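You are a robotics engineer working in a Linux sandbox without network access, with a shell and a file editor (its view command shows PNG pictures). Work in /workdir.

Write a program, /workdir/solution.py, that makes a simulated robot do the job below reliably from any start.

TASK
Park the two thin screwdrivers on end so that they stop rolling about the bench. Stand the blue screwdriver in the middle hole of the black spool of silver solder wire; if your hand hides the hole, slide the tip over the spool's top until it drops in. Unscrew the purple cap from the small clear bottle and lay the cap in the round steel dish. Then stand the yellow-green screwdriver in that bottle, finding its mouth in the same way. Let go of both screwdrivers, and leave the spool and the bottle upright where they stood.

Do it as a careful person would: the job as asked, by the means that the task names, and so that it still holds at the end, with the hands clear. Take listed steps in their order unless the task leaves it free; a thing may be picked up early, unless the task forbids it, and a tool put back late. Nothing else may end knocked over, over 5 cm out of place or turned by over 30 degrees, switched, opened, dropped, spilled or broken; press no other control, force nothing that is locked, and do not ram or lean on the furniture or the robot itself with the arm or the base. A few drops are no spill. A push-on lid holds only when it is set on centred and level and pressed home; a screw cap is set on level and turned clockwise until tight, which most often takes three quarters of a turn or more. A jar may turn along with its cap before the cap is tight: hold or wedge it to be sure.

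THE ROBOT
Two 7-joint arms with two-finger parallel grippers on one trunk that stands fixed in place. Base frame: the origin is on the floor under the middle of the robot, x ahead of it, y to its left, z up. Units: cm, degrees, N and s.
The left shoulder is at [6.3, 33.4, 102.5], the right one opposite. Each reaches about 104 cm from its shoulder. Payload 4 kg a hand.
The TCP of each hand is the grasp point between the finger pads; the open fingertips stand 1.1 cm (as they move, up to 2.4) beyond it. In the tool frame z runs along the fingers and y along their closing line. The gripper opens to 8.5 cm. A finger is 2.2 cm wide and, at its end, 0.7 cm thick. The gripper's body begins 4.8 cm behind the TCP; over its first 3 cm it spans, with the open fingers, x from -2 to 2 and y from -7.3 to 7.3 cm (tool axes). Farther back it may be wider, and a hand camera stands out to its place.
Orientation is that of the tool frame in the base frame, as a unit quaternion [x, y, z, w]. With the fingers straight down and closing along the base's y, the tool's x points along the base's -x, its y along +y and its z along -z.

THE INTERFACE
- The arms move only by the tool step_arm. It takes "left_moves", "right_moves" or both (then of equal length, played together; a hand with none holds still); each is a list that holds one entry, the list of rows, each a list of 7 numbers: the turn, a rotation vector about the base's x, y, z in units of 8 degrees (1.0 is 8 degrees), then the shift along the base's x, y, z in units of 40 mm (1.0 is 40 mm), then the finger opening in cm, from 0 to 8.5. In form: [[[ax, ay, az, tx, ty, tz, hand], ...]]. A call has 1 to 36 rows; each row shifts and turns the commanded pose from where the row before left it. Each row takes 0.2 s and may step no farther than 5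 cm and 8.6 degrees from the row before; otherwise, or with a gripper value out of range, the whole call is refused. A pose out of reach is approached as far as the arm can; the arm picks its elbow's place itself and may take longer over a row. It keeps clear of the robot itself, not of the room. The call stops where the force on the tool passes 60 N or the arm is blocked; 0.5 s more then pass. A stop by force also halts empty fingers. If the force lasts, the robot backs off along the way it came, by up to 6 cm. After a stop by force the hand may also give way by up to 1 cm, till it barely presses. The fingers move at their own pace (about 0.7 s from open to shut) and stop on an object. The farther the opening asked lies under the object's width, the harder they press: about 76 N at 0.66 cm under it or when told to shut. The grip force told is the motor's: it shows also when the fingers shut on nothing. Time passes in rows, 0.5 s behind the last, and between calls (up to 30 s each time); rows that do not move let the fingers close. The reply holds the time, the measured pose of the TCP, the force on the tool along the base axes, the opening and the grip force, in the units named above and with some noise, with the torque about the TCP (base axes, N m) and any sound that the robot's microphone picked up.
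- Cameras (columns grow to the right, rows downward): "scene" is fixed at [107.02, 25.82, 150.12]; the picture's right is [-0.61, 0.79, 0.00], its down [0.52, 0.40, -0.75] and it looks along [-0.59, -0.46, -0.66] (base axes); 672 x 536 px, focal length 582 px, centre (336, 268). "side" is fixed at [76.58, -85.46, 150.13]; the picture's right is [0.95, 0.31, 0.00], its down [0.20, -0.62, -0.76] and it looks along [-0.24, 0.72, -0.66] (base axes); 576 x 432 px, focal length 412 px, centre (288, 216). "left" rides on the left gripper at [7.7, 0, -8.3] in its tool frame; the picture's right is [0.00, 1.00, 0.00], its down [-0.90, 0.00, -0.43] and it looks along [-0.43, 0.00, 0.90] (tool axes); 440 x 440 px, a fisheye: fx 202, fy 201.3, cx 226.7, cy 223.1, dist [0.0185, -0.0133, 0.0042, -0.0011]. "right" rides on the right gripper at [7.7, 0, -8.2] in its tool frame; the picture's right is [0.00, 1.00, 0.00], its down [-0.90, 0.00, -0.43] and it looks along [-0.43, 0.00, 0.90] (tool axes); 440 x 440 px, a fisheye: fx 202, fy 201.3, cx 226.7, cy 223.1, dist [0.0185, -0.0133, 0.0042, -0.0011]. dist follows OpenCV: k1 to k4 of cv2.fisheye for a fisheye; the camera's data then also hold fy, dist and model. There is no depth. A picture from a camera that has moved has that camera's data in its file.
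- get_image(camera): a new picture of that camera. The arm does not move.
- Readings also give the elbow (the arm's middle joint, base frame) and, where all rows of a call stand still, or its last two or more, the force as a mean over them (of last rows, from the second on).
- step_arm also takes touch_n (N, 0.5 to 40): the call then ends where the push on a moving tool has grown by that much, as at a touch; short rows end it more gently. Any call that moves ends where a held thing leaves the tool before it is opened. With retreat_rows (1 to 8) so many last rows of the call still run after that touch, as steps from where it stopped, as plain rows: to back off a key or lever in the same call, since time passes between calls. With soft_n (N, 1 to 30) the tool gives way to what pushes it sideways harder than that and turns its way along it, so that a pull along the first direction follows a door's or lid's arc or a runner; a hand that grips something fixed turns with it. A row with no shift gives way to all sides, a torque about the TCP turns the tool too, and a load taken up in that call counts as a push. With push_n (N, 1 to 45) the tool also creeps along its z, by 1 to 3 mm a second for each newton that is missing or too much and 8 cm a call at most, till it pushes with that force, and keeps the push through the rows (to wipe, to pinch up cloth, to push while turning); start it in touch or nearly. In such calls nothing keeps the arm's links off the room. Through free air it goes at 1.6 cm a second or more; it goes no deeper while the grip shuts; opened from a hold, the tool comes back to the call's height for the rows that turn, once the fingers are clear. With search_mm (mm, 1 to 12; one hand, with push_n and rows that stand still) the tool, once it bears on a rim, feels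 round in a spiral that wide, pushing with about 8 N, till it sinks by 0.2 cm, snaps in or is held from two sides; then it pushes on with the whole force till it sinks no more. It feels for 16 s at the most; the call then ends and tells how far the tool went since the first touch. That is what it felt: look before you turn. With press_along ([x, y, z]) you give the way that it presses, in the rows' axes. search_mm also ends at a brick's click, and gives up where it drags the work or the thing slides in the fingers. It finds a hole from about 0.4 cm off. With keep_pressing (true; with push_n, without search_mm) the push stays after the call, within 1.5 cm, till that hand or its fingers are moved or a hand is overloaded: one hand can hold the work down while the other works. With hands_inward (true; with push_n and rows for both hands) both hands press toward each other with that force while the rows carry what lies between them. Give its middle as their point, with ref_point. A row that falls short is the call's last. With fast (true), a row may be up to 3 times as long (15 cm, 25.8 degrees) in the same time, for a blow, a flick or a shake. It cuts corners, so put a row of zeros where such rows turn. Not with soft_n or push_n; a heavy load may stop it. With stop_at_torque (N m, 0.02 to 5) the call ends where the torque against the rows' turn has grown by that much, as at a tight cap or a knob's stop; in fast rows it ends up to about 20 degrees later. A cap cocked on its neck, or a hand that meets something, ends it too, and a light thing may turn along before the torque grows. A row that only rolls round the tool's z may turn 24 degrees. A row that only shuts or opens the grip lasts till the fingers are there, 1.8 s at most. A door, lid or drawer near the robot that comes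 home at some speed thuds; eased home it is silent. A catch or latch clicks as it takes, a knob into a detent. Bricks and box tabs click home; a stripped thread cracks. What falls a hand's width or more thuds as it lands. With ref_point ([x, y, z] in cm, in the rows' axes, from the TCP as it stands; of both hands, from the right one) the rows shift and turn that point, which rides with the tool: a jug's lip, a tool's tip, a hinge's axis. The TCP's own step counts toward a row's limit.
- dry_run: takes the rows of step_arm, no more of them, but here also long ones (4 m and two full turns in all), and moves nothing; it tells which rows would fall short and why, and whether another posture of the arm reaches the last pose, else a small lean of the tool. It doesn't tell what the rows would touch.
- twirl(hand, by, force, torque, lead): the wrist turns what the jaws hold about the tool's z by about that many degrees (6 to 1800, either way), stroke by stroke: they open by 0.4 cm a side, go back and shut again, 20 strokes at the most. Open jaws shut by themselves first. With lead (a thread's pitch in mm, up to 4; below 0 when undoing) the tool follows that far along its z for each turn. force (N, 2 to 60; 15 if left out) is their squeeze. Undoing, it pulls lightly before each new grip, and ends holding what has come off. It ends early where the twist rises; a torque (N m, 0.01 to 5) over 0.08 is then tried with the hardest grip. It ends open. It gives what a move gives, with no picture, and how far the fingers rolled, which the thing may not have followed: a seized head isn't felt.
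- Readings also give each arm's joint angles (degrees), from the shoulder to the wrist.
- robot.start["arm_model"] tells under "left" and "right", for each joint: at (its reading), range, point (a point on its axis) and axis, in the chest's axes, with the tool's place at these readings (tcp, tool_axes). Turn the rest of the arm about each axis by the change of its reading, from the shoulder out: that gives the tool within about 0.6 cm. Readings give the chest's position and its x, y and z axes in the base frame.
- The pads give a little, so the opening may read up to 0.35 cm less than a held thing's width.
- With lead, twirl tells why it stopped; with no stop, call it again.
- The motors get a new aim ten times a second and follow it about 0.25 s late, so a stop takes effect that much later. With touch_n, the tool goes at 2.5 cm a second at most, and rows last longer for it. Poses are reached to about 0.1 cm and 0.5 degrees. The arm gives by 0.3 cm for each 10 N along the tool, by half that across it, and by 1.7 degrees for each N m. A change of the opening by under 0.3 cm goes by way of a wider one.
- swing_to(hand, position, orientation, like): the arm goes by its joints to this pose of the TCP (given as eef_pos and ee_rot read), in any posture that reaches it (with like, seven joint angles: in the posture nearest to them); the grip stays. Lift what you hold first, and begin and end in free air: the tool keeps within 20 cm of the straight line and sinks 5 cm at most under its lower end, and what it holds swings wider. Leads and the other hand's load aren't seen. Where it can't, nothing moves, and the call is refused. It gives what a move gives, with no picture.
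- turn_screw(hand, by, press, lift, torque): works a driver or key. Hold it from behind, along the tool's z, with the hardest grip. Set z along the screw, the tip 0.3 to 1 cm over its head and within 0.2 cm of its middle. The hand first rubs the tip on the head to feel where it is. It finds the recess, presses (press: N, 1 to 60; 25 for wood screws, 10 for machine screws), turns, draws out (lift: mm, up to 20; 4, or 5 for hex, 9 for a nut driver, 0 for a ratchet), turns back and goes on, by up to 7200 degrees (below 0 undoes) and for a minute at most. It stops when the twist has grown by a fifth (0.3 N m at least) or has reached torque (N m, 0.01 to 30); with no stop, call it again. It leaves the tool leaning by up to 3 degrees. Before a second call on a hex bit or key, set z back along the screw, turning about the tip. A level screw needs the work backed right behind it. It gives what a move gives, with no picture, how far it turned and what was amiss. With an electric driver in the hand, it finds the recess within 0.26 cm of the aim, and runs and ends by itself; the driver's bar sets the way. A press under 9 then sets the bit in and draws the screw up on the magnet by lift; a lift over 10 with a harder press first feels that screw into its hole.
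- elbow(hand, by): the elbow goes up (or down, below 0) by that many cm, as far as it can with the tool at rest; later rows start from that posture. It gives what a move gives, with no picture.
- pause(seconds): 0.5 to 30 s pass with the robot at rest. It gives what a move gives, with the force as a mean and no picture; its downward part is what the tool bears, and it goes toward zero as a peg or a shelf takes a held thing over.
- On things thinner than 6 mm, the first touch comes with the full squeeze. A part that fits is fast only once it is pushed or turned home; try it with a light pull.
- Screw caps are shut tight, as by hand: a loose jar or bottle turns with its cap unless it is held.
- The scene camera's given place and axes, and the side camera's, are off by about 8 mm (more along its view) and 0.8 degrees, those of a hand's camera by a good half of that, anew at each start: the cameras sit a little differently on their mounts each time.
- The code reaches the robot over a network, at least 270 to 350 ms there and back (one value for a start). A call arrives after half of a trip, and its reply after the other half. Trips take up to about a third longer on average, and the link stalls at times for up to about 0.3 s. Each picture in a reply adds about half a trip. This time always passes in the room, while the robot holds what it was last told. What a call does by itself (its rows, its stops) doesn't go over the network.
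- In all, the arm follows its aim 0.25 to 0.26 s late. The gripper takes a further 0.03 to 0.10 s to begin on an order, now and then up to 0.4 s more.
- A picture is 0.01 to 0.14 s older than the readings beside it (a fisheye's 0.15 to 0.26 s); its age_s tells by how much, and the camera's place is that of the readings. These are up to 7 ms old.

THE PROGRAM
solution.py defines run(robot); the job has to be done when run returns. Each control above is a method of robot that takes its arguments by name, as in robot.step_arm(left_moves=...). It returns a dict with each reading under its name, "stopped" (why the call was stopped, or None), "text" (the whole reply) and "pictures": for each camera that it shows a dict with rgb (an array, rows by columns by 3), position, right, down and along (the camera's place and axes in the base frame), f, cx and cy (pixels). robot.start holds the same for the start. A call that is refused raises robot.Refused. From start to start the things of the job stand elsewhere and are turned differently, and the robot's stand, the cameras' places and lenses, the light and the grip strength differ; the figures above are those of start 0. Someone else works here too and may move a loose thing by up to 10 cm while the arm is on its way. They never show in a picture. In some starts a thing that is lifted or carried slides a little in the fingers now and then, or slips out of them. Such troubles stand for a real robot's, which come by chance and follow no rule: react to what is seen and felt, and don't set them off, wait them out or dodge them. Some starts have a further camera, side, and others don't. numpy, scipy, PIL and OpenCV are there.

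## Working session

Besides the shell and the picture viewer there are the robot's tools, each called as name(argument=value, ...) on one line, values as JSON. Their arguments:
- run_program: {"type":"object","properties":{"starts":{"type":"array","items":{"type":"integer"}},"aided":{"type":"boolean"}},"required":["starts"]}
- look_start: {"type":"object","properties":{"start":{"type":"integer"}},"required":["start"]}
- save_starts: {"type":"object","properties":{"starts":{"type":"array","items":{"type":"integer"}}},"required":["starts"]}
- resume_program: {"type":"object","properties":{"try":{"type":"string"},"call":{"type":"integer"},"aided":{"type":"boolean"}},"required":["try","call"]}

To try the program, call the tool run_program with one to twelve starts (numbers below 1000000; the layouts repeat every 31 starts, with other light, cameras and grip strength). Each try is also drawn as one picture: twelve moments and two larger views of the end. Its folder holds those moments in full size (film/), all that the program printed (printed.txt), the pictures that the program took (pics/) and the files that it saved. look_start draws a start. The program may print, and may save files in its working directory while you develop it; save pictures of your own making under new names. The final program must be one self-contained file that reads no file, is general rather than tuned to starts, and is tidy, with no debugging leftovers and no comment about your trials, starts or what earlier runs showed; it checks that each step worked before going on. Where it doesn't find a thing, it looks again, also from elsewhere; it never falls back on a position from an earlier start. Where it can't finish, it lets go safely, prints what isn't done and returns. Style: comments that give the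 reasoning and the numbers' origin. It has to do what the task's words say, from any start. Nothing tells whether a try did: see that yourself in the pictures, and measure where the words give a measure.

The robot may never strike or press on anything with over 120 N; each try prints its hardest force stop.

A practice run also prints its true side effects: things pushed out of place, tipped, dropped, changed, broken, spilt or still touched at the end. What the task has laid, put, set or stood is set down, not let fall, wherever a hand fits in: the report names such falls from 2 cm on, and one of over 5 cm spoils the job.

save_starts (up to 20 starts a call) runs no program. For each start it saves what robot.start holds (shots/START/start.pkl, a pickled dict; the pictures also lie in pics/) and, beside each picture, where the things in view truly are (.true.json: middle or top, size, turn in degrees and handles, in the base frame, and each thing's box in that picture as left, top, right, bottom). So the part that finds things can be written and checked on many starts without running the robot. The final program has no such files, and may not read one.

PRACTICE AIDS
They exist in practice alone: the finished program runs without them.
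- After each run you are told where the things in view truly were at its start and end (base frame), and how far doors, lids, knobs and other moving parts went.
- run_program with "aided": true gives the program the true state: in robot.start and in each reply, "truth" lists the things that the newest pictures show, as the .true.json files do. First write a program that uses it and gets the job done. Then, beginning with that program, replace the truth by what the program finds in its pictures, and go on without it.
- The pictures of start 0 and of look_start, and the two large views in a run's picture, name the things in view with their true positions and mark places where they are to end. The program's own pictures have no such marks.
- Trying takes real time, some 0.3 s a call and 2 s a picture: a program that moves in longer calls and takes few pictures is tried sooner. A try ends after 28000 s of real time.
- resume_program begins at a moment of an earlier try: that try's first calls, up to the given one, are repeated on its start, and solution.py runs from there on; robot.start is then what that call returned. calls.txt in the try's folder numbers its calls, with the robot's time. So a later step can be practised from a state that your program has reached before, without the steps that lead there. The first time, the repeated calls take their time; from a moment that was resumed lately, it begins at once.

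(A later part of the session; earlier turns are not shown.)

View /workdir/pics/m0.png

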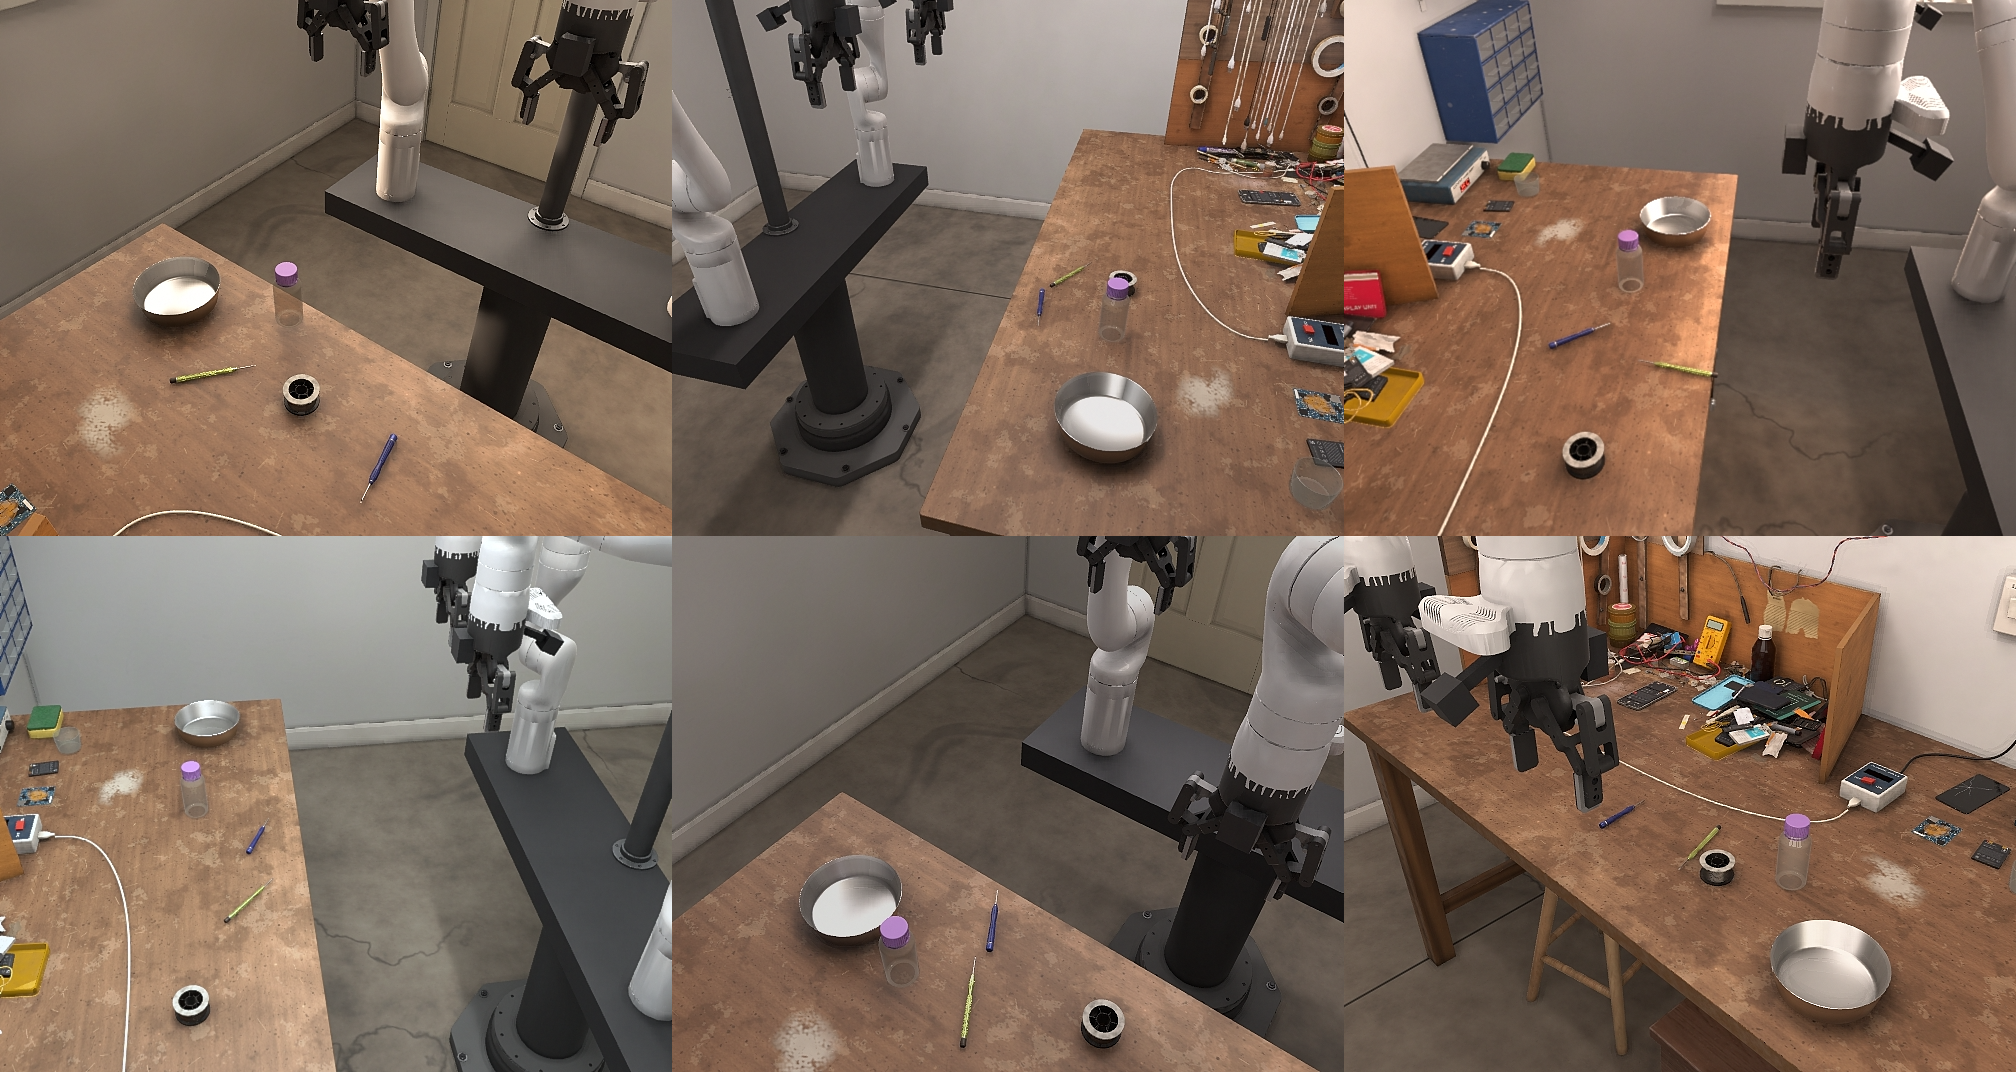

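View /workdir/pics/m6.png

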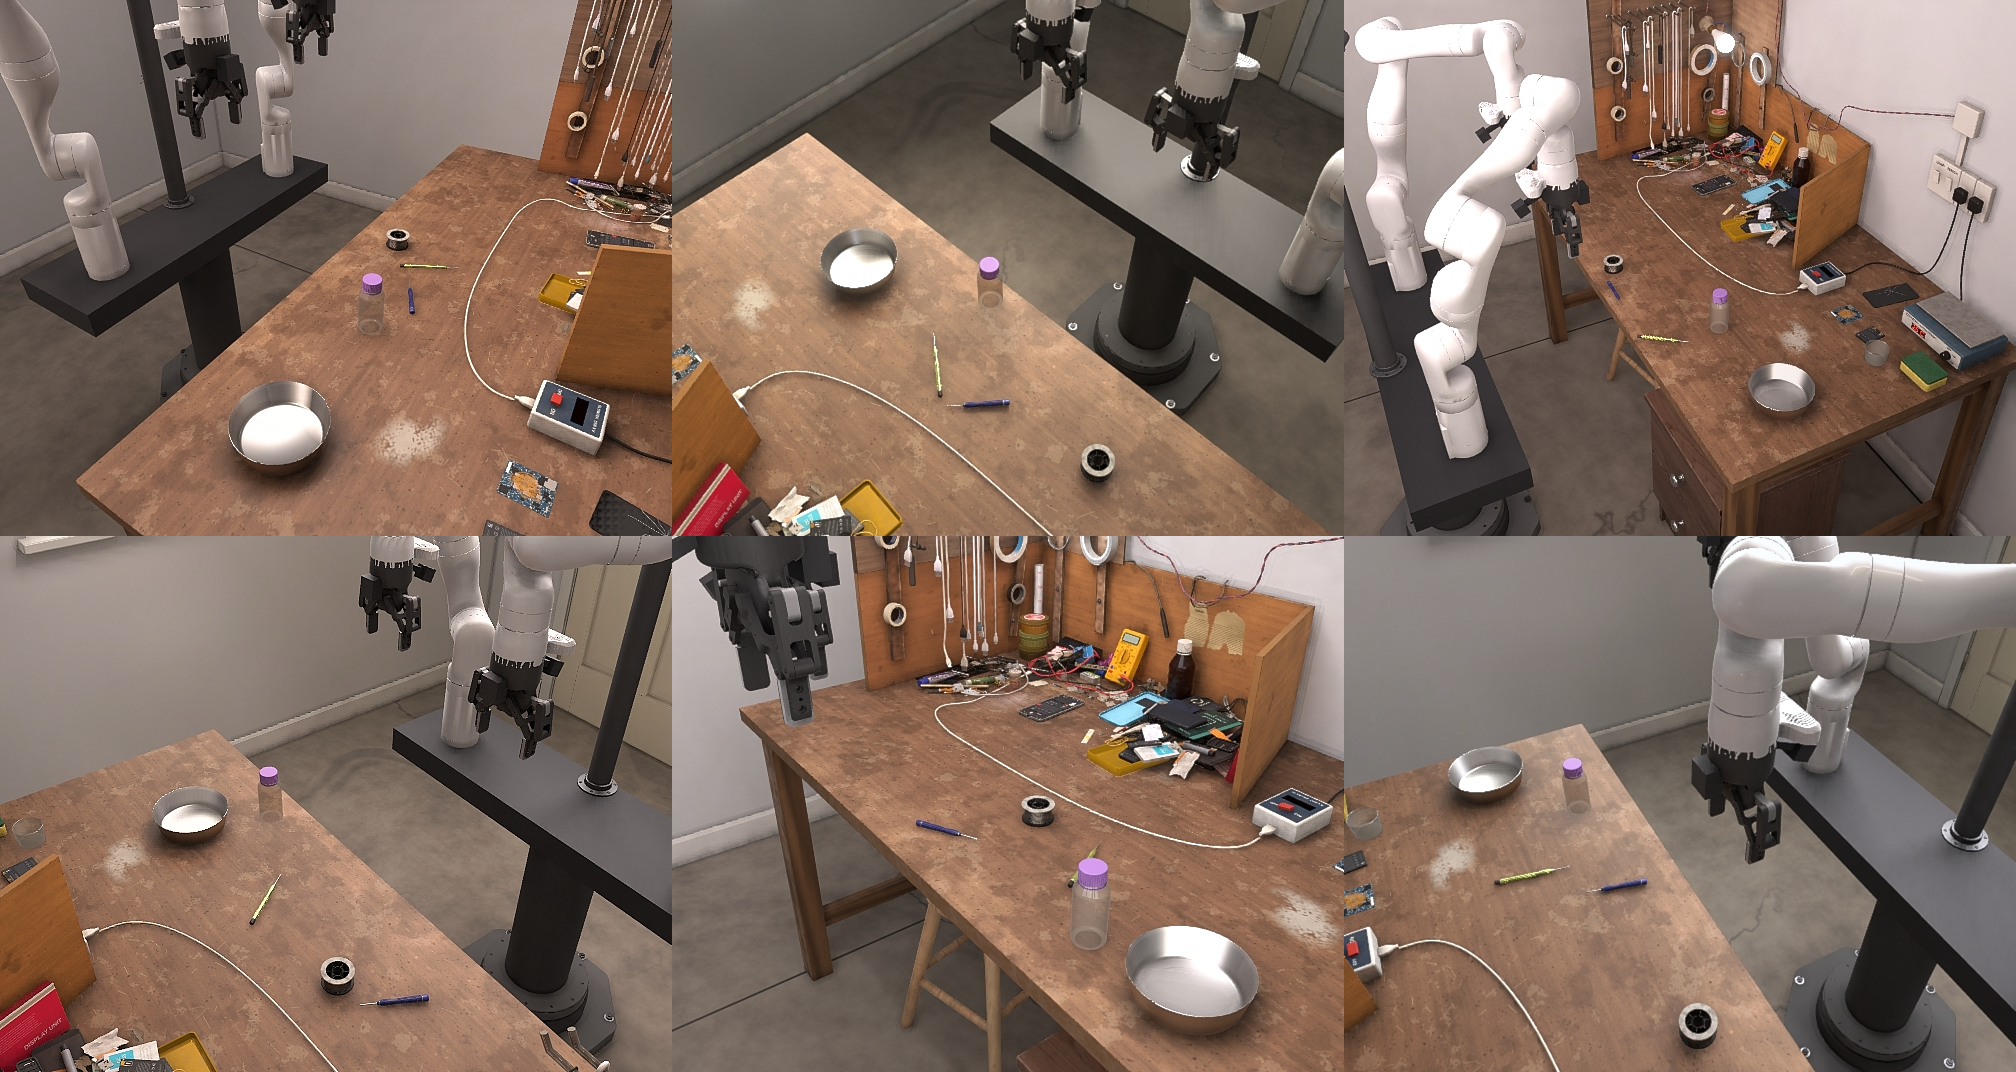

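View /workdir/pics/m12.png

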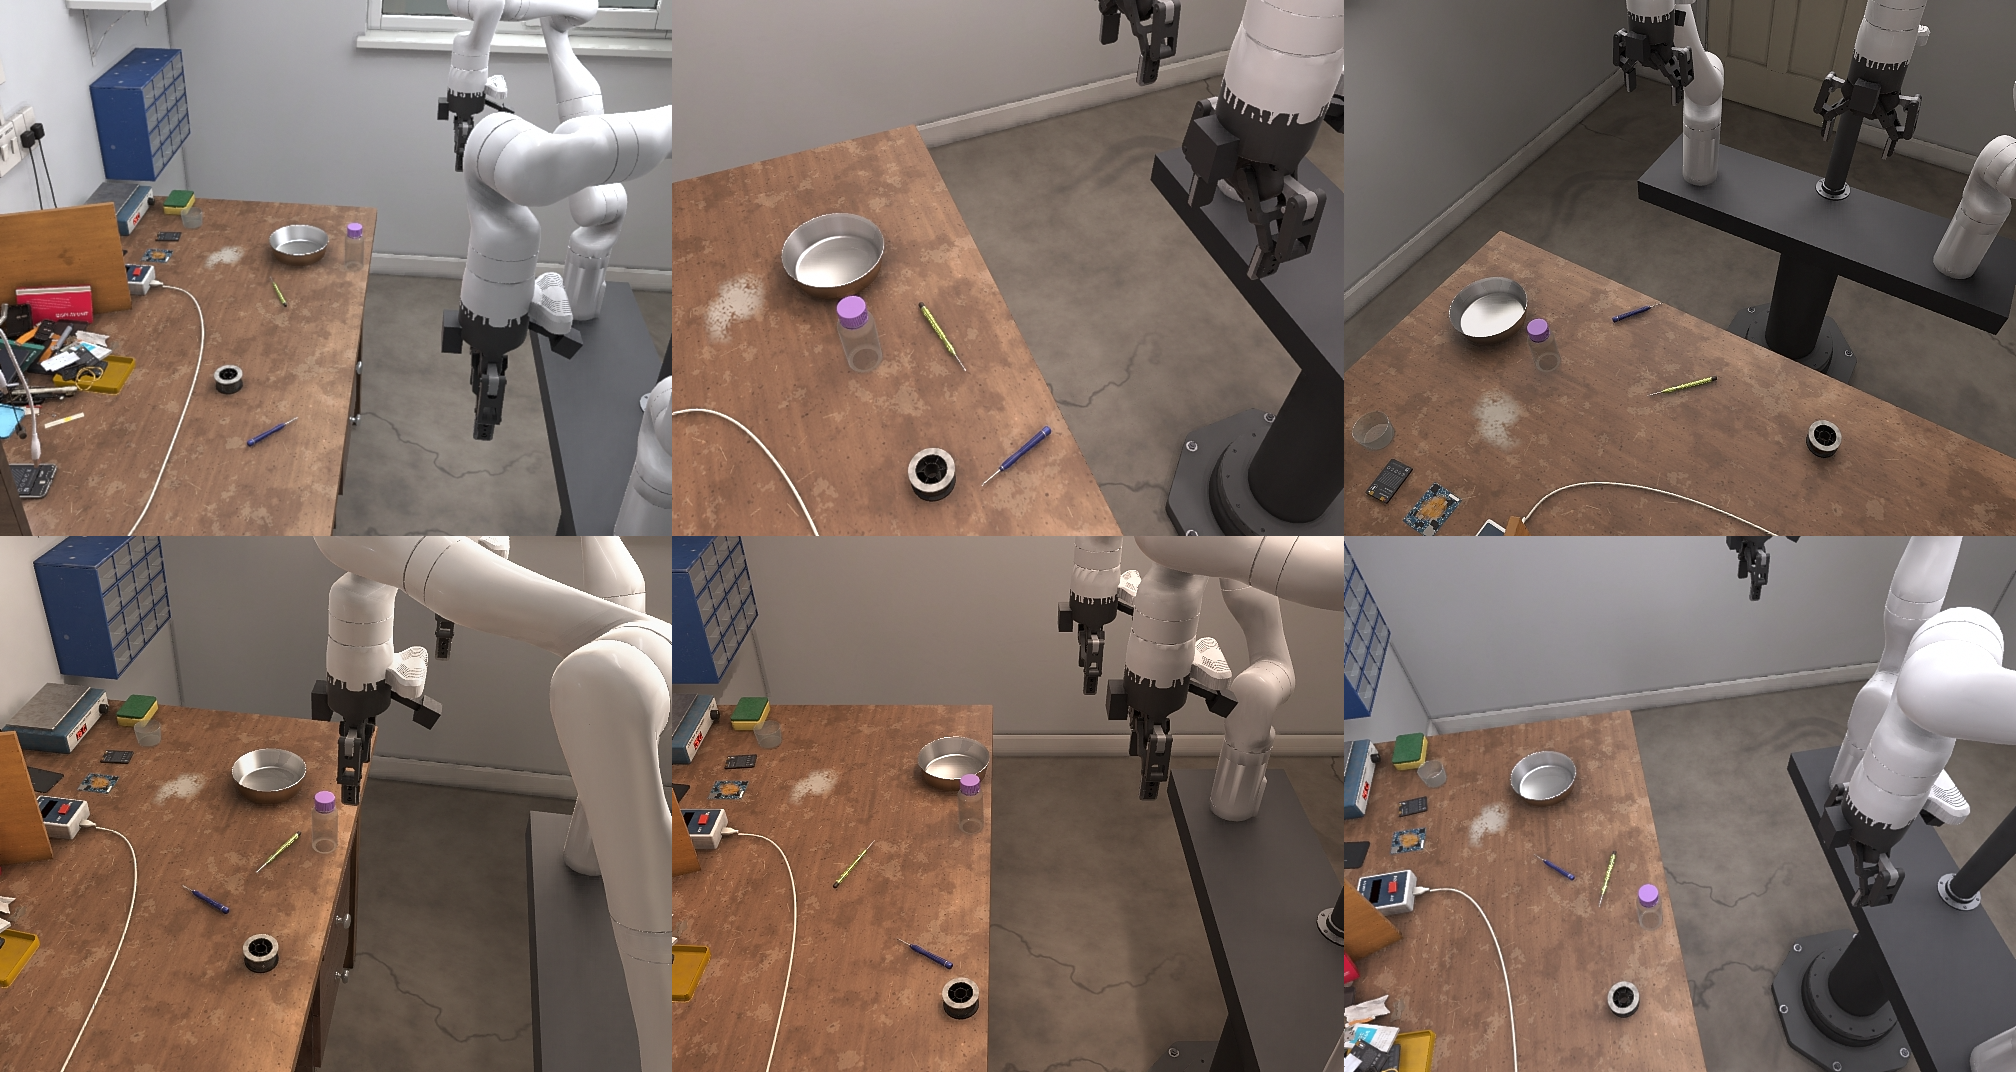

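```bash
mkdir -p /workdir/dev; cd /workdir; cat > dev/base.py <<'E'
import numpy as np, cv2, pickle, time
from scipy.spatial.transform import Rotation as Rot
def unit(v):
    v=np.asarray(v,float); return v/np.linalg.norm(v)
def frame(z,x):
    z=unit(z); x=np.asarray(x,float); x=unit(x-z*(x@z)); return np.column_stack([x,np.cross(z,x),z])
DOWN=frame([0,0,-1],[-1,0,0])
class B:
    def __init__(s,robot):
        s.r=robot; s.last=robot.start; s.log=[]
        s.gap={h:8.5 for h in('left','right')}
    def pose(s,h): return np.array(s.last[h+'_eef_pos']),Rot.from_quat(s.last[h+'_ee_rot']).as_matrix()
    def go(s,h,p=None,R=None,gap=None,step=3.5,rstep=7.5,**kw):
        p0,R0=s.pose(h)
        if p is None:p=p0
        if R is None:R=R0
        if gap is not None:s.gap[h]=gap
        rv=Rot.from_matrix(R@R0.T).as_rotvec(degrees=True); d=np.array(p)-p0
        n=int(max(1,np.ceil(np.linalg.norm(d)/step),np.ceil(np.linalg.norm(rv)/rstep)))
        row=[*(rv/n/8),*(d/n/4),s.gap[h]]
        while n>0:
            s.last=s.r.step_arm(**{h+'_moves':[[list(map(float,row))]*min(n,36)]},**kw); n-=36
        p1,R1=s.pose(h)
        print('go',h,np.round(p,2),'->',np.round(p1-p,2),round(np.degrees(Rot.from_matrix(R1@R.T).magnitude()),2),s.last['stopped'],'t',s.last['time'],'q',s.last[h+'_joint angles'],'F',s.last[h+'_ft_force'],'gap',s.last[h+'_finger_gap'],list(s.last.get('pictures',{})))
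        return s.last
    def pic(s,c,tag=''):
        r=s.r.get_image(camera=c); s.log.append((tag,c,r)); return r
    def save(s): pickle.dump(s.log,open('log.pkl','wb'))
E
cat dev/base.py > solution.py; cat >> solution.py <<'E'
def campose(target,az,el,dist):
    # camera looks at target from azimuth az (direction of looking), elevation el
    a,e=np.radians([az,el]); al=np.array([np.cos(a)*np.cos(e),np.sin(a)*np.cos(e),-np.sin(e)])
    right=np.array([-np.sin(a),np.cos(a),0]); down=np.cross(al,right)
    C=np.column_stack([right,down,al]); T=np.array([[0,1,0],[-.9026,0,-.4304],[-.4304,0,.9026]]).T
    R=C@T.T; return np.array(target)-al*dist-R@np.array([7.7,0,-8.3]),R
def run(robot):
    b=B(robot); print(robot.start.keys()); print(robot.start['truth'])
    T={t['name']:np.array(t['centre']) for t in robot.start['truth']}
    sp=T['solder spool']+[0,0,1.5]
    r=b.go('left',*campose(sp,0,85,35)); print(r['text']); print(r.keys())
    r=b.pic('left'); print(r['text']); print(r.keys())
    b.go('left',*campose(sp,0,85,13)); b.pic('left')
    b.go('left',sp+[4,0,3],DOWN); b.pic('left')
    b.go('left',sp+[7.7,0,1],DOWN); b.pic('left')
    b.go('left',sp+[0,0,10],DOWN)
    b.go('left',T['blue screwdriver']+[4,0,5],DOWN); b.pic('left')
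    b.go('left',gap=3); b.pic('left')
    b.go('left',gap=0); b.pic('left'); b.pic('scene'); b.pic('side')
    r=b.go('left',T['blue screwdriver']+[4,8,4],DOWN)
    r=b.go('left',T['blue screwdriver']+[4,8,0],DOWN,step=0.2,touch_n=3); print(r['text'])
    r=b.go('left',T['blue screwdriver']+[4,8,4],DOWN,gap=8.5)
    r=b.go('left',T['blue screwdriver']+[4,8,0],DOWN,step=0.2,touch_n=3); print(r['text'])
    b.go('left',[55,25,105],DOWN,gap=8.5)
    b.go('right',T['green screwdriver']+[4,0,25],DOWN); b.pic('right')
    b.go('right',T['green screwdriver']+[4,0,6],DOWN); b.pic('right')
    b.go('right',T['green screwdriver']+[4,0,20],DOWN)
    b.go('right',T['lid']+[2,0,6],DOWN); b.pic('right')
    b.go('right',T['steel parts dish']+[4,0,16],DOWN); b.pic('right')
    r=robot.dry_run(right_moves=[[[0,0,0,5,0,0,8.5],[0,0,0,5,0,0,8.5],[0,0,20,0,0,0,8.5]]]); print({k:v for k,v in r.items() if k!='pictures'})
    r=robot.dry_run(right_moves=[[[0,0,0,1,0,0,8.5]]]); print({k:v for k,v in r.items() if k!='pictures'})
    r=robot.dry_run(right_moves=[[[0,0,10,0,0,0,8.5]]*4]); print({k:v for k,v in r.items() if k!='pictures'})
    r=robot.pause(seconds=1); print(r['text'])
    b.save()
E
```

```text
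(no output)
```

run_program(starts=[0], aided=true)

```text
start 0: the program ran to its end; ended at 52 s after 35 calls; force stops 0; side effects: none; picture: runs/002_start0/film.png
truly, at the start (base frame, cm): blue screwdriver middle [69.8, 5.7, 78.5], turned 100.0 degrees; solder spool middle [67.5, -9.9, 79.4], turned -40.0 degrees; small clear bottle middle [55.7, -22.7, 83.6], turned -36.0 degrees; steel parts dish middle [64.4, -40.9, 80.1], turned 57.0 degrees; green screwdriver middle [72.2, -24.1, 78.4], turned -128.0 degrees; lid middle [55.7, -22.7, 88.6], turned -36.0 degrees
truly, at the end (base frame, cm): blue screwdriver middle [69.8, 5.7, 78.5], turned 100.0 degrees; solder spool middle [67.5, -9.9, 79.4], turned -40.0 degrees; small clear bottle middle [55.7, -22.7, 83.6], turned -36.0 degrees; steel parts dish middle [64.4, -40.9, 80.1], turned 57.0 degrees; green screwdriver middle [72.2, -24.1, 78.4], turned -128.0 degrees; lid middle [55.7, -22.7, 88.6], turned -36.0 degrees; small plastic cup middle [100.5, -46.0, 80.0], turned -90.0 degrees; customer's battery middle [105.0, -38.5, 78.2], turned -84.0 degrees; customer's board middle [105.0, -29.0, 78.1], turned -90.0 degrees; charging cable middle [88.6, 30.6, 78.2]; sponge middle [107.0, -55.5, 79.6]; usb plug middle [101.1, -15.0, 79.1], turned -90.0 degrees
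truly, parts that move: charger switch turns from -9 (shut) to 9 (open) degrees: -9 at the start, -9 to -9 on the way, -9 at the end
 pose)', 'truth': [{'name': 'blue screwdriver', 'centre': [69.8, 5.7, 78.5], 'size': [1.1, 11.2, 1.1], 'yaw': 100.0, 'tilt': 1, 'foot_top_z': [77.8, 79.1]}, {'name': 'solder spool', 'centre': [67.5, -9.9, 79.4], 'size': [5.4, 5.4, 2.9], 'yaw': -40.0, 'tilt': 0, 'foot_top_z': [78.0, 80.9]}, {'name': 'small clear bottle', 'centre': [55.7, -22.7, 83.6], 'size': [4.8, 4.8, 11.2], 'yaw': -36.0, 'tilt': 0, 'foot_top_z': [78.0, 89.2]}, {'name': 'steel parts dish', 'centre': [64.4, -40.9, 80.1], 'size': [15.0, 14.6, 4.3], 'yaw': 57.0, 'tilt': 0, 'foot_top_z': [78.0, 82.3]}, {'name': 'green screwdriver', 'centre': [72.2, -24.1, 78.4], 'size': [0.8, 13.5, 0.8], 'yaw': -128.0, 'tilt': 0, 'foot_top_z': [77.9, 78.8]}, {'name': 'lid', 'centre': [55.7, -22.7, 88.6], 'size': [3.6, 3.6, 1.9], 'yaw': -36.0, 'tilt': 0, 'foot_top_z': [87.6, 89.5]}, {'name': 'small plastic cup', 'centre': [100.5, -46.0, 80.0], 'size': [5.8, 5.7, 4.0], 'yaw': -90.0, 'tilt': 0, 'foot_top_z': [78.0, 82.0]}, {'name': "customer's battery", 'centre': [105.0, -38.5, 78.2], 'size': [4.3, 6.1, 0.5], 'yaw': -84.0, 'tilt': 0, 'foot_top_z': [78.0, 78.5]}, {'name': "customer's board", 'centre': [105.0, -29.0, 78.1], 'size': [6.0, 7.0, 0.2], 'yaw': -90.0, 'tilt': 0, 'foot_top_z': [78.0, 78.2]}, {'name': 'charging cable', 'centre': [88.6, 30.6, 78.2], 'corners': [[113.4, 64.9, 78.7], [86.0, 60.5, 78.2], [90.1, -10.6, 78.2], [99.0, -15.0, 78.4]], 'top_z': 78.7}, {'name': 'sponge', 'centre': [107.0, -55.5, 79.6], 'corners': [[110.0, -60.0, 78.3], [110.0, -51.0, 78.3], [104.0, -51.0, 78.3], [104.0, -60.0, 80.9]], 'top_z': 81.2}, {'name': 'usb plug', 'centre': [101.1, -15.0, 79.1], 'size': [1.6,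 4.2, 0.8], 'yaw': -90.0, 'tilt': 0, 'foot_top_z': [78.7, 79.5]}]}
time: 51.8
left_eef_pos: [54.95, 25.02, 105.01]
left_ee_rot: [0.002, 1.0, -0.001, 0.0]
left_ft_force: [-0.8, 0.7, 0.6]
left_mean force: [-0.12, 0.04, -0.06]
left_moment: [0.0, 0.0, 0.05]
left_finger_gap: 8.53
left_gripper_force: 0.0
left_joint angles: [10.9, 26.0, 3.2, 72.0, -1.5, 82.1, 172.3]
left_elbow: [24.08, 30.0, 140.43]
right_eef_pos: [68.43, -40.86, 96.08]
right_ee_rot: [0.001, 1.0, 0.0, -0.003]
right_ft_force: [-1.4, 0.3, 0.3]
right_mean force: [-0.04, -0.04, 0.18]
right_moment: [-0.01, 0.02, 0.0]
right_finger_gap: 8.54
right_gripper_force: 0.0
right_joint angles: [150.0, -67.9, 91.2, 47.8, 72.4, 104.2, 160.1]
right_elbow: [40.27, -51.23, 118.65]
chest position: [-0.0, -0.01, 102.47]
chest axes: [[1.0, 0.0, 0.0], [0.0, 1.0, 0.0], [0.0, 0.0, 1.0]]
```

```bash
cd /workdir; ls runs/002_start0 runs/002_start0/pics | head -70; cut -c1-700 runs/002_start0/printed.txt | grep -v '^right_\|^chest' | head -110; head -12 runs/002_start0/calls.txt | cut -c1-200
```

```text
runs/002_start0:
calls.txt
film
film.png
log.pkl
pics
printed.txt
solution.py

runs/002_start0/pics:
000_left.json
000_left.png
000_right.json
000_right.png
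000_scene.json
000_scene.png
000_side.json
000_side.png
002_left.json
002_left.png
004_left.json
004_left.png
007_left.json
007_left.png
009_left.json
009_left.png
013_left.json
013_left.png
015_left.json
015_left.png
017_left.json
017_left.png
018_scene.json
018_scene.png
019_side.json
019_side.png
029_right.json
029_right.png
031_right.json
031_right.png
035_right.json
035_right.png
037_right.json
037_right.png
dict_keys(['stopped', 'text', 'time', 'left_eef_pos', 'left_ee_rot', 'left_ft_force', 'left_moment', 'left_finger_gap', 'left_gripper_force', 'left_joint angles', 'left_elbow', 'right_eef_pos', 'right_ee_rot', 'right_ft_force', 'right_moment', 'right_finger_gap', 'right_gripper_force', 'right_joint angles', 'right_elbow', 'chest position', 'chest axes', 'truth', 'pictures', 'arm_model'])
[{'name': 'blue screwdriver', 'centre': [69.8, 5.7, 78.5], 'size': [1.1, 11.2, 1.1], 'yaw': 100.0, 'tilt': 1, 'foot_top_z': [77.8, 79.1]}, {'name': 'solder spool', 'centre': [67.5, -9.9, 79.4], 'size': [5.4, 5.4, 2.9], 'yaw': -40.0, 'tilt': 0, 'foot_top_z': [78.0, 80.9]}, {'name': 'small clear bottle', 'centre': [55.7, -22.7, 83.6], 'size': [4.8, 4.8, 11.2], 'yaw': -36.0, 'tilt': 0, 'foot_top_z': [78.0, 89.2]}, {'name': 'steel parts dish', 'centre': [64.4, -40.9, 80.1], 'size': [15.0, 14.6, 4.3], 'yaw': 57.0, 'tilt': 0, 'foot_top_z': [78.0, 82.3]}, {'name': 'green screwdriver', 'centre': [72.2, -24.1, 78.4], 'size': [0.8, 13.5, 0.8], 'yaw': -128.0, 'tilt': 0, 'foot_top_z': [77.9, 78.8]}, {'n
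go left [ 68.76  -9.9  105.3 ] -> [-17.42   9.97   6.31] 10.98 None t 2.2 q [31.3, 47.1, -8.2, 22.8, 0.1, 117.8, 143.0] F [-0.1, -0.1, 0.2] gap 8.54 []
time: 2.2
left_eef_pos: [51.34, 0.07, 111.61]
left_ee_rot: [0.002, 0.997, -0.001, -0.083]
left_ft_force: [-0.1, -0.1, 0.2]
left_moment: [0.0, 0.03, -0.01]
left_finger_gap: 8.54
left_gripper_force: 0.0
left_joint angles: [31.3, 47.1, -8.2, 22.8, 0.1, 117.8, 143.0]
left_elbow: [32.57, 17.56, 131.35]
left hand out of reach, approached as far as the arm can: row 6 (row 6: joint 6 at its end (1 is at the shoulder); short by 1.5 cm and 1.0 degrees)
left joints allow a turn about the tool's z of: [30.0, -320.0]
dict_keys(['stopped', 'text', 'time', 'left_eef_pos', 'left_ee_rot', 'left_ft_force', 'left_moment', 'left_finger_gap', 'left_gripper_force', 'left_joint angles', 'left_elbow', 'left hand out of reach, approached as far as the arm can', 'right_eef_pos', 'right_ee_rot', 'right_ft_force', 'right_moment', 'right_finger_gap', 'right_gripper_force', 'right_joint angles', 'right_elbow', "left joints allow a turn about the tool's z of", 'chest position', 'chest axes', 'truth', 'pictures'])
taken
dict_keys(['stopped', 'text', 'taken', 'truth', 'pictures'])
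go left [70.67 -9.9  83.38] -> [-16.57   8.54  23.73] 9.95 None t 4.0 q [31.2, 54.3, -8.0, 16.6, 0.1, 117.7, 143.5] F [-0.2, -0.9, -0.2] gap 8.54 []
go left [71.5 -9.9 83.9] -> [-13.14   6.41  17.49] 8.03 None t 6.0 q [32.4, 65.1, -6.6, 3.0, 1.3, 118.4, 144.9] F [0.8, 1.4, -0.6] gap 8.54 []
go left [75.2 -9.9 81.9] -> [-16.06   6.19  18.39] 7.23 None t 8.2 q [32.5, 66.8, -6.2, 1.1, 1.5, 117.9, 145.2] F [0.8, 0.6, 0.2] gap 8.54 []
go left [67.5 -9.9 90.9] -> [-8.32  6.15  9.34] 7.12 None t 10.4 q [32.5, 66.3, -5.5, 2.4, 0.9, 117.1, 145.2] F [-0.2, 0.6, -0.4] gap 8.54 []
go left [73.8  5.7 83.5] -> [-0.25  0.16 -0.07] 0.53 None t 14.3 q [21.9, 79.7, 5.6, 2.0, -5.6, 97.8, 158.4] F [-0.9, -0.2, 0.6] gap 8.54 []
go left [73.55  5.86 83.43] -> [ 0.   -0.01  0.02] 0.0 None t 16.3 q [21.9, 79.7, 5.6, 2.0, -5.6, 97.8, 158.4] F [-0.3, 0.3, -0.6] gap 2.96 []
go left [73.55  5.85 83.45] -> [0. 0. 0.] 0.0 None t 18.4 q [21.9, 79.7, 5.6, 2.0, -5.6, 97.8, 158.4] F [0.3, -1.3, 0.4] gap 0.01 []
go left [73.8 13.7 82.5] -> [ 0.27 -0.15  0.21] 0.62 None t 22.1 q [18.4, 70.5, 13.7, 24.8, -12.8, 85.7, 167.0] F [0.3, -0.1, 0.4] gap 0.01 []
go left [73.8 13.7 78.5] -> [0.12 0.   1.89] 0.34 stopped in row 14 (left hand): the force on the tool changed by as much as was asked; the commanded pose now lies on the row's line, as far along as the tool got t 25.8 q [18.6, 70.4, 13.1, 29.4, -12.6, 81.0, 168.1] F [-0.1, 0.3, 1.4] gap 0.01 []
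time: 25.8
left_eef_pos: [73.92, 13.7, 80.39]
left_ee_rot: [0.002, 1.0, -0.001, -0.002]
left_ft_force: [-0.1, 0.3, 1.4]
left_moment: [-0.01, 0.02, 0.0]
left_finger_gap: 0.01
left_gripper_force: 60.6
left_joint angles: [18.6, 70.4, 13.1, 29.4, -12.6, 81.0, 168.1]
left_elbow: [43.6, 20.87, 116.42]
left joints allow a turn about the tool's z of: [10.0, -350.0]
stopped in row 14 (left hand): the force on the tool changed by as much as was asked; the commanded pose now lies on the row's line, as far along as the tool got
go left [73.8 13.7 82.5] -> [ 0.03 -0.08  0.02] 0.34 None t 27.4 q [18.7, 68.9, 13.1, 28.9, -12.2, 82.7, 167.4] F [0.7, -0.5, -0.8] gap 8.53 []
go left [73.8 13.7 78.5] -> [ 0.01 -0.07  0.59] 0.23 stopped in row 21 (left hand): the force on the tool changed by as much as was asked; the commanded pose now lies on the row's line, as far along as the tool got t 32.4 q [18.7, 70.7, 12.4, 31.1, -11.9, 78.9, 168.0] F [-0.4, 0.1, 1.4] gap 8.53 []
time: 32.4
left_eef_pos: [73.81, 13.63, 79.09]
left_ee_rot: [0.002, 1.0, 0.0, 0.0]
left_ft_force: [-0.4, 0.1, 1.4]
left_moment: [0.03, 0.01, 0.01]
left_finger_gap: 8.53
left_gripper_force: 0.3
left_joint angles: [18.7, 70.7, 12.4, 31.1, -11.9, 78.9, 168.0]
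left_elbow: [44.12, 20.9, 115.93]
left joints allow a turn about the tool's z of: [10.0, -350.0]
stopped in row 21 (left hand): the force on the tool changed by as much as was asked; the commanded pose now lies on the row's line, as far along as the tool got
go left [ 55  25 105] -> [-0.09  0.04  0.06] 0.28 None t 35.4 q [10.9, 25.8, 3.2, 72.1, -1.5, 82.0, 172.3] F [-0.9, -0.4, 0.4] gap 8.53 []
go right [ 76.2 -24.1 103.4] -> [-7.14 -0.12  2.55] 0.2 None t 38.9 q [175.7, -60.3, 100.2, 22.8, 68.6, 113.2, 159.6] F [0.0, -0.5, 0.5] gap 8.54 []
go right [ 76.2 -24.1  84.4] -> [ 0.13 -0.08  0.07] 0.28 None t 41.7 q [175.3, -78.1, 102.6, 25.2, 73.6, 95.4, 159.9] F [-0.3, -1.0, 0.4] gap 8.54 []
go right [ 76.2 -24.1  98.4] -> [  0.    -0.13 -12.06] 0.38 None t 43.5 q [175.4, -77.4, 98.1, 24.6, 77.5, 97.7, 159.9] F [0.1, 0.3, 0.9] gap 8.54 []
go right [ 57.7 -22.7  94.6] -> [-0.09  0.08  0.06] 0.49 None t 45.8 q [153.8, -64.0, 87.6, 80.0, 64.9, 96.3, 124.5] F [0.3, -0.6, 0.6] gap 8.54 []
go right [ 68.4 -40.9  96.1] -> [ 0.11  0.09 -0.01] 0.62 None t 48.5 q [150.3, -68.0, 91.2, 47.1, 72.3, 104.5, 160.6] F [0.7, 0.9, -0.2] gap 8.54 []
{'stopped': None, 'text': 'right hand would fall short: row 1, 2, 3 (row 1: joint 7 at its end (1 is at the shoulder); short by 14.6 cm and 0.0 degrees; no clear posture reaches the last pose from here)', 'right hand would fall short': 'row 1, 2, 3 (row 1: joint 7 at its end (1 is at the shoulder); short by 14.6 cm and 0.0 degrees; no clear posture reaches the last pose from here)', 'truth': [{'name': 'blue screwdriver', 'centre': [69.8, 5.7, 78.5], 'size': [1.1, 11.2, 1.1], 'yaw': 100.0, 'tilt': 1, 'foot_top_z': [77.8, 79.1]}, {'name': 'solder spool', 'centre': [67.5, -9.9, 79.4], 'size': [5.4, 5.4, 2.9], 'yaw': -40.0, 'tilt': 0, 'foot_top_z': [78.0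, 80.9]}, {'name': 'small clear bottle', '
{'stopped': None, 'text': 'every row is in reach', 'every row is in reach': '', 'truth': [{'name': 'blue screwdriver', 'centre': [69.8, 5.7, 78.5], 'size': [1.1, 11.2, 1.1], 'yaw': 100.0, 'tilt': 1, 'foot_top_z': [77.8, 79.1]}, {'name': 'solder spool', 'centre': [67.5, -9.9, 79.4], 'size': [5.4, 5.4, 2.9], 'yaw': -40.0, 'tilt': 0, 'foot_top_z': [78.0, 80.9]}, {'name': 'small clear bottle', 'centre': [55.7, -22.7, 83.6], 'size': [4.8, 4.8, 11.2], 'yaw': -36.0, 'tilt': 0, 'foot_top_z': [78.0, 89.2]}, {'name': 'steel parts dish', 'centre': [64.4, -40.9, 80.1], 'size': [15.0, 14.6, 4.3], 'yaw': 57.0, 'tilt': 0, 'foot_top_z': [78.0, 82.3]}, {'name': 'green screwdriver', 'centre': [72.2, -24.1, 78
{'stopped': None, 'text': 'right hand would fall short: row 1, 2, 3 (row 1: joint 7 at its end (1 is at the shoulder); short by 0.1 cm and 63.0 degrees; another posture of the arm reaches the last pose)', 'right hand would fall short': 'row 1, 2, 3 (row 1: joint 7 at its end (1 is at the shoulder); short by 0.1 cm and 63.0 degrees; another posture of the arm reaches the last pose)', 'truth': [{'name': 'blue screwdriver', 'centre': [69.8, 5.7, 78.5], 'size': [1.1, 11.2, 1.1], 'yaw': 100.0, 'tilt': 1, 'foot_top_z': [77.8, 79.1]}, {'name': 'solder spool', 'centre': [67.5, -9.9, 79.4], 'size': [5.4, 5.4, 2.9], 'yaw': -40.0, 'tilt': 0, 'foot_top_z': [78.0, 80.9]}, {'name': 'small clear bottle', '
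time: 51.8
left_eef_pos: [54.95, 25.02, 105.01]
left_ee_rot: [0.002, 1.0, -0.001, 0.0]
left_ft_force: [-0.8, 0.7, 0.6]
left_mean force: [-0.12, 0.04, -0.06]
left_moment: [0.0, 0.0, 0.05]
left_finger_gap: 8.53
left_gripper_force: 0.0
left_joint angles: [10.9, 26.0, 3.2, 72.0, -1.5, 82.1, 172.3]
left_elbow: [24.08, 30.0, 140.43]
1 2.2 s step_arm
2 2.6 s get_image
3 4.0 s step_arm
4 4.3 s get_image
5 6.0 s step_arm
6 6.3 s get_image
7 8.2 s step_arm
8 8.5 s get_image
9 10.4 s step_arm
10 14.3 s step_arm
11 14.6 s get_image
12 16.3 s step_arm
```

```bash
cd /workdir; cat > dev/mont.py <<'E'
import sys
from PIL import Image
# usage: mont.py out cols scale files...
out,cols,sc=sys.argv[1],int(sys.argv[2]),float(sys.argv[3]); ims=[]
for f in sys.argv[4:]:
    c=None
    if ':' in f: f,c=f.split(':'); c=list(map(int,c.split(',')))
    im=Image.open(f).convert('RGB')
    if c: im=im.crop(c)
    ims.append(im.resize((int(im.width*sc),int(im.height*sc)),Image.BICUBIC))
w=max(i.width for i in ims); h=max(i.height for i in ims)
M=Image.new('RGB',(w*cols,h*((len(ims)+cols-1)//cols)))
for k,i in enumerate(ims): M.paste(i,(w*(k%cols),h*(k//cols)))
M.save(out)
E
P=runs/002_start0/pics; python3 dev/mont.py pics/a.png 3 1.4 $P/009_left.png $P/013_left.png $P/017_left.png $P/031_right.png $P/035_right.png $P/037_right.png; python3 dev/mont.py pics/b.png 3 6 shots/13/pics/000_scene.png:220,435,300,515 shots/4/pics/000_scene.png:390,450,470,530 shots/2/pics/000_scene.png:200,415,280,495
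```

```text
(no output)
```

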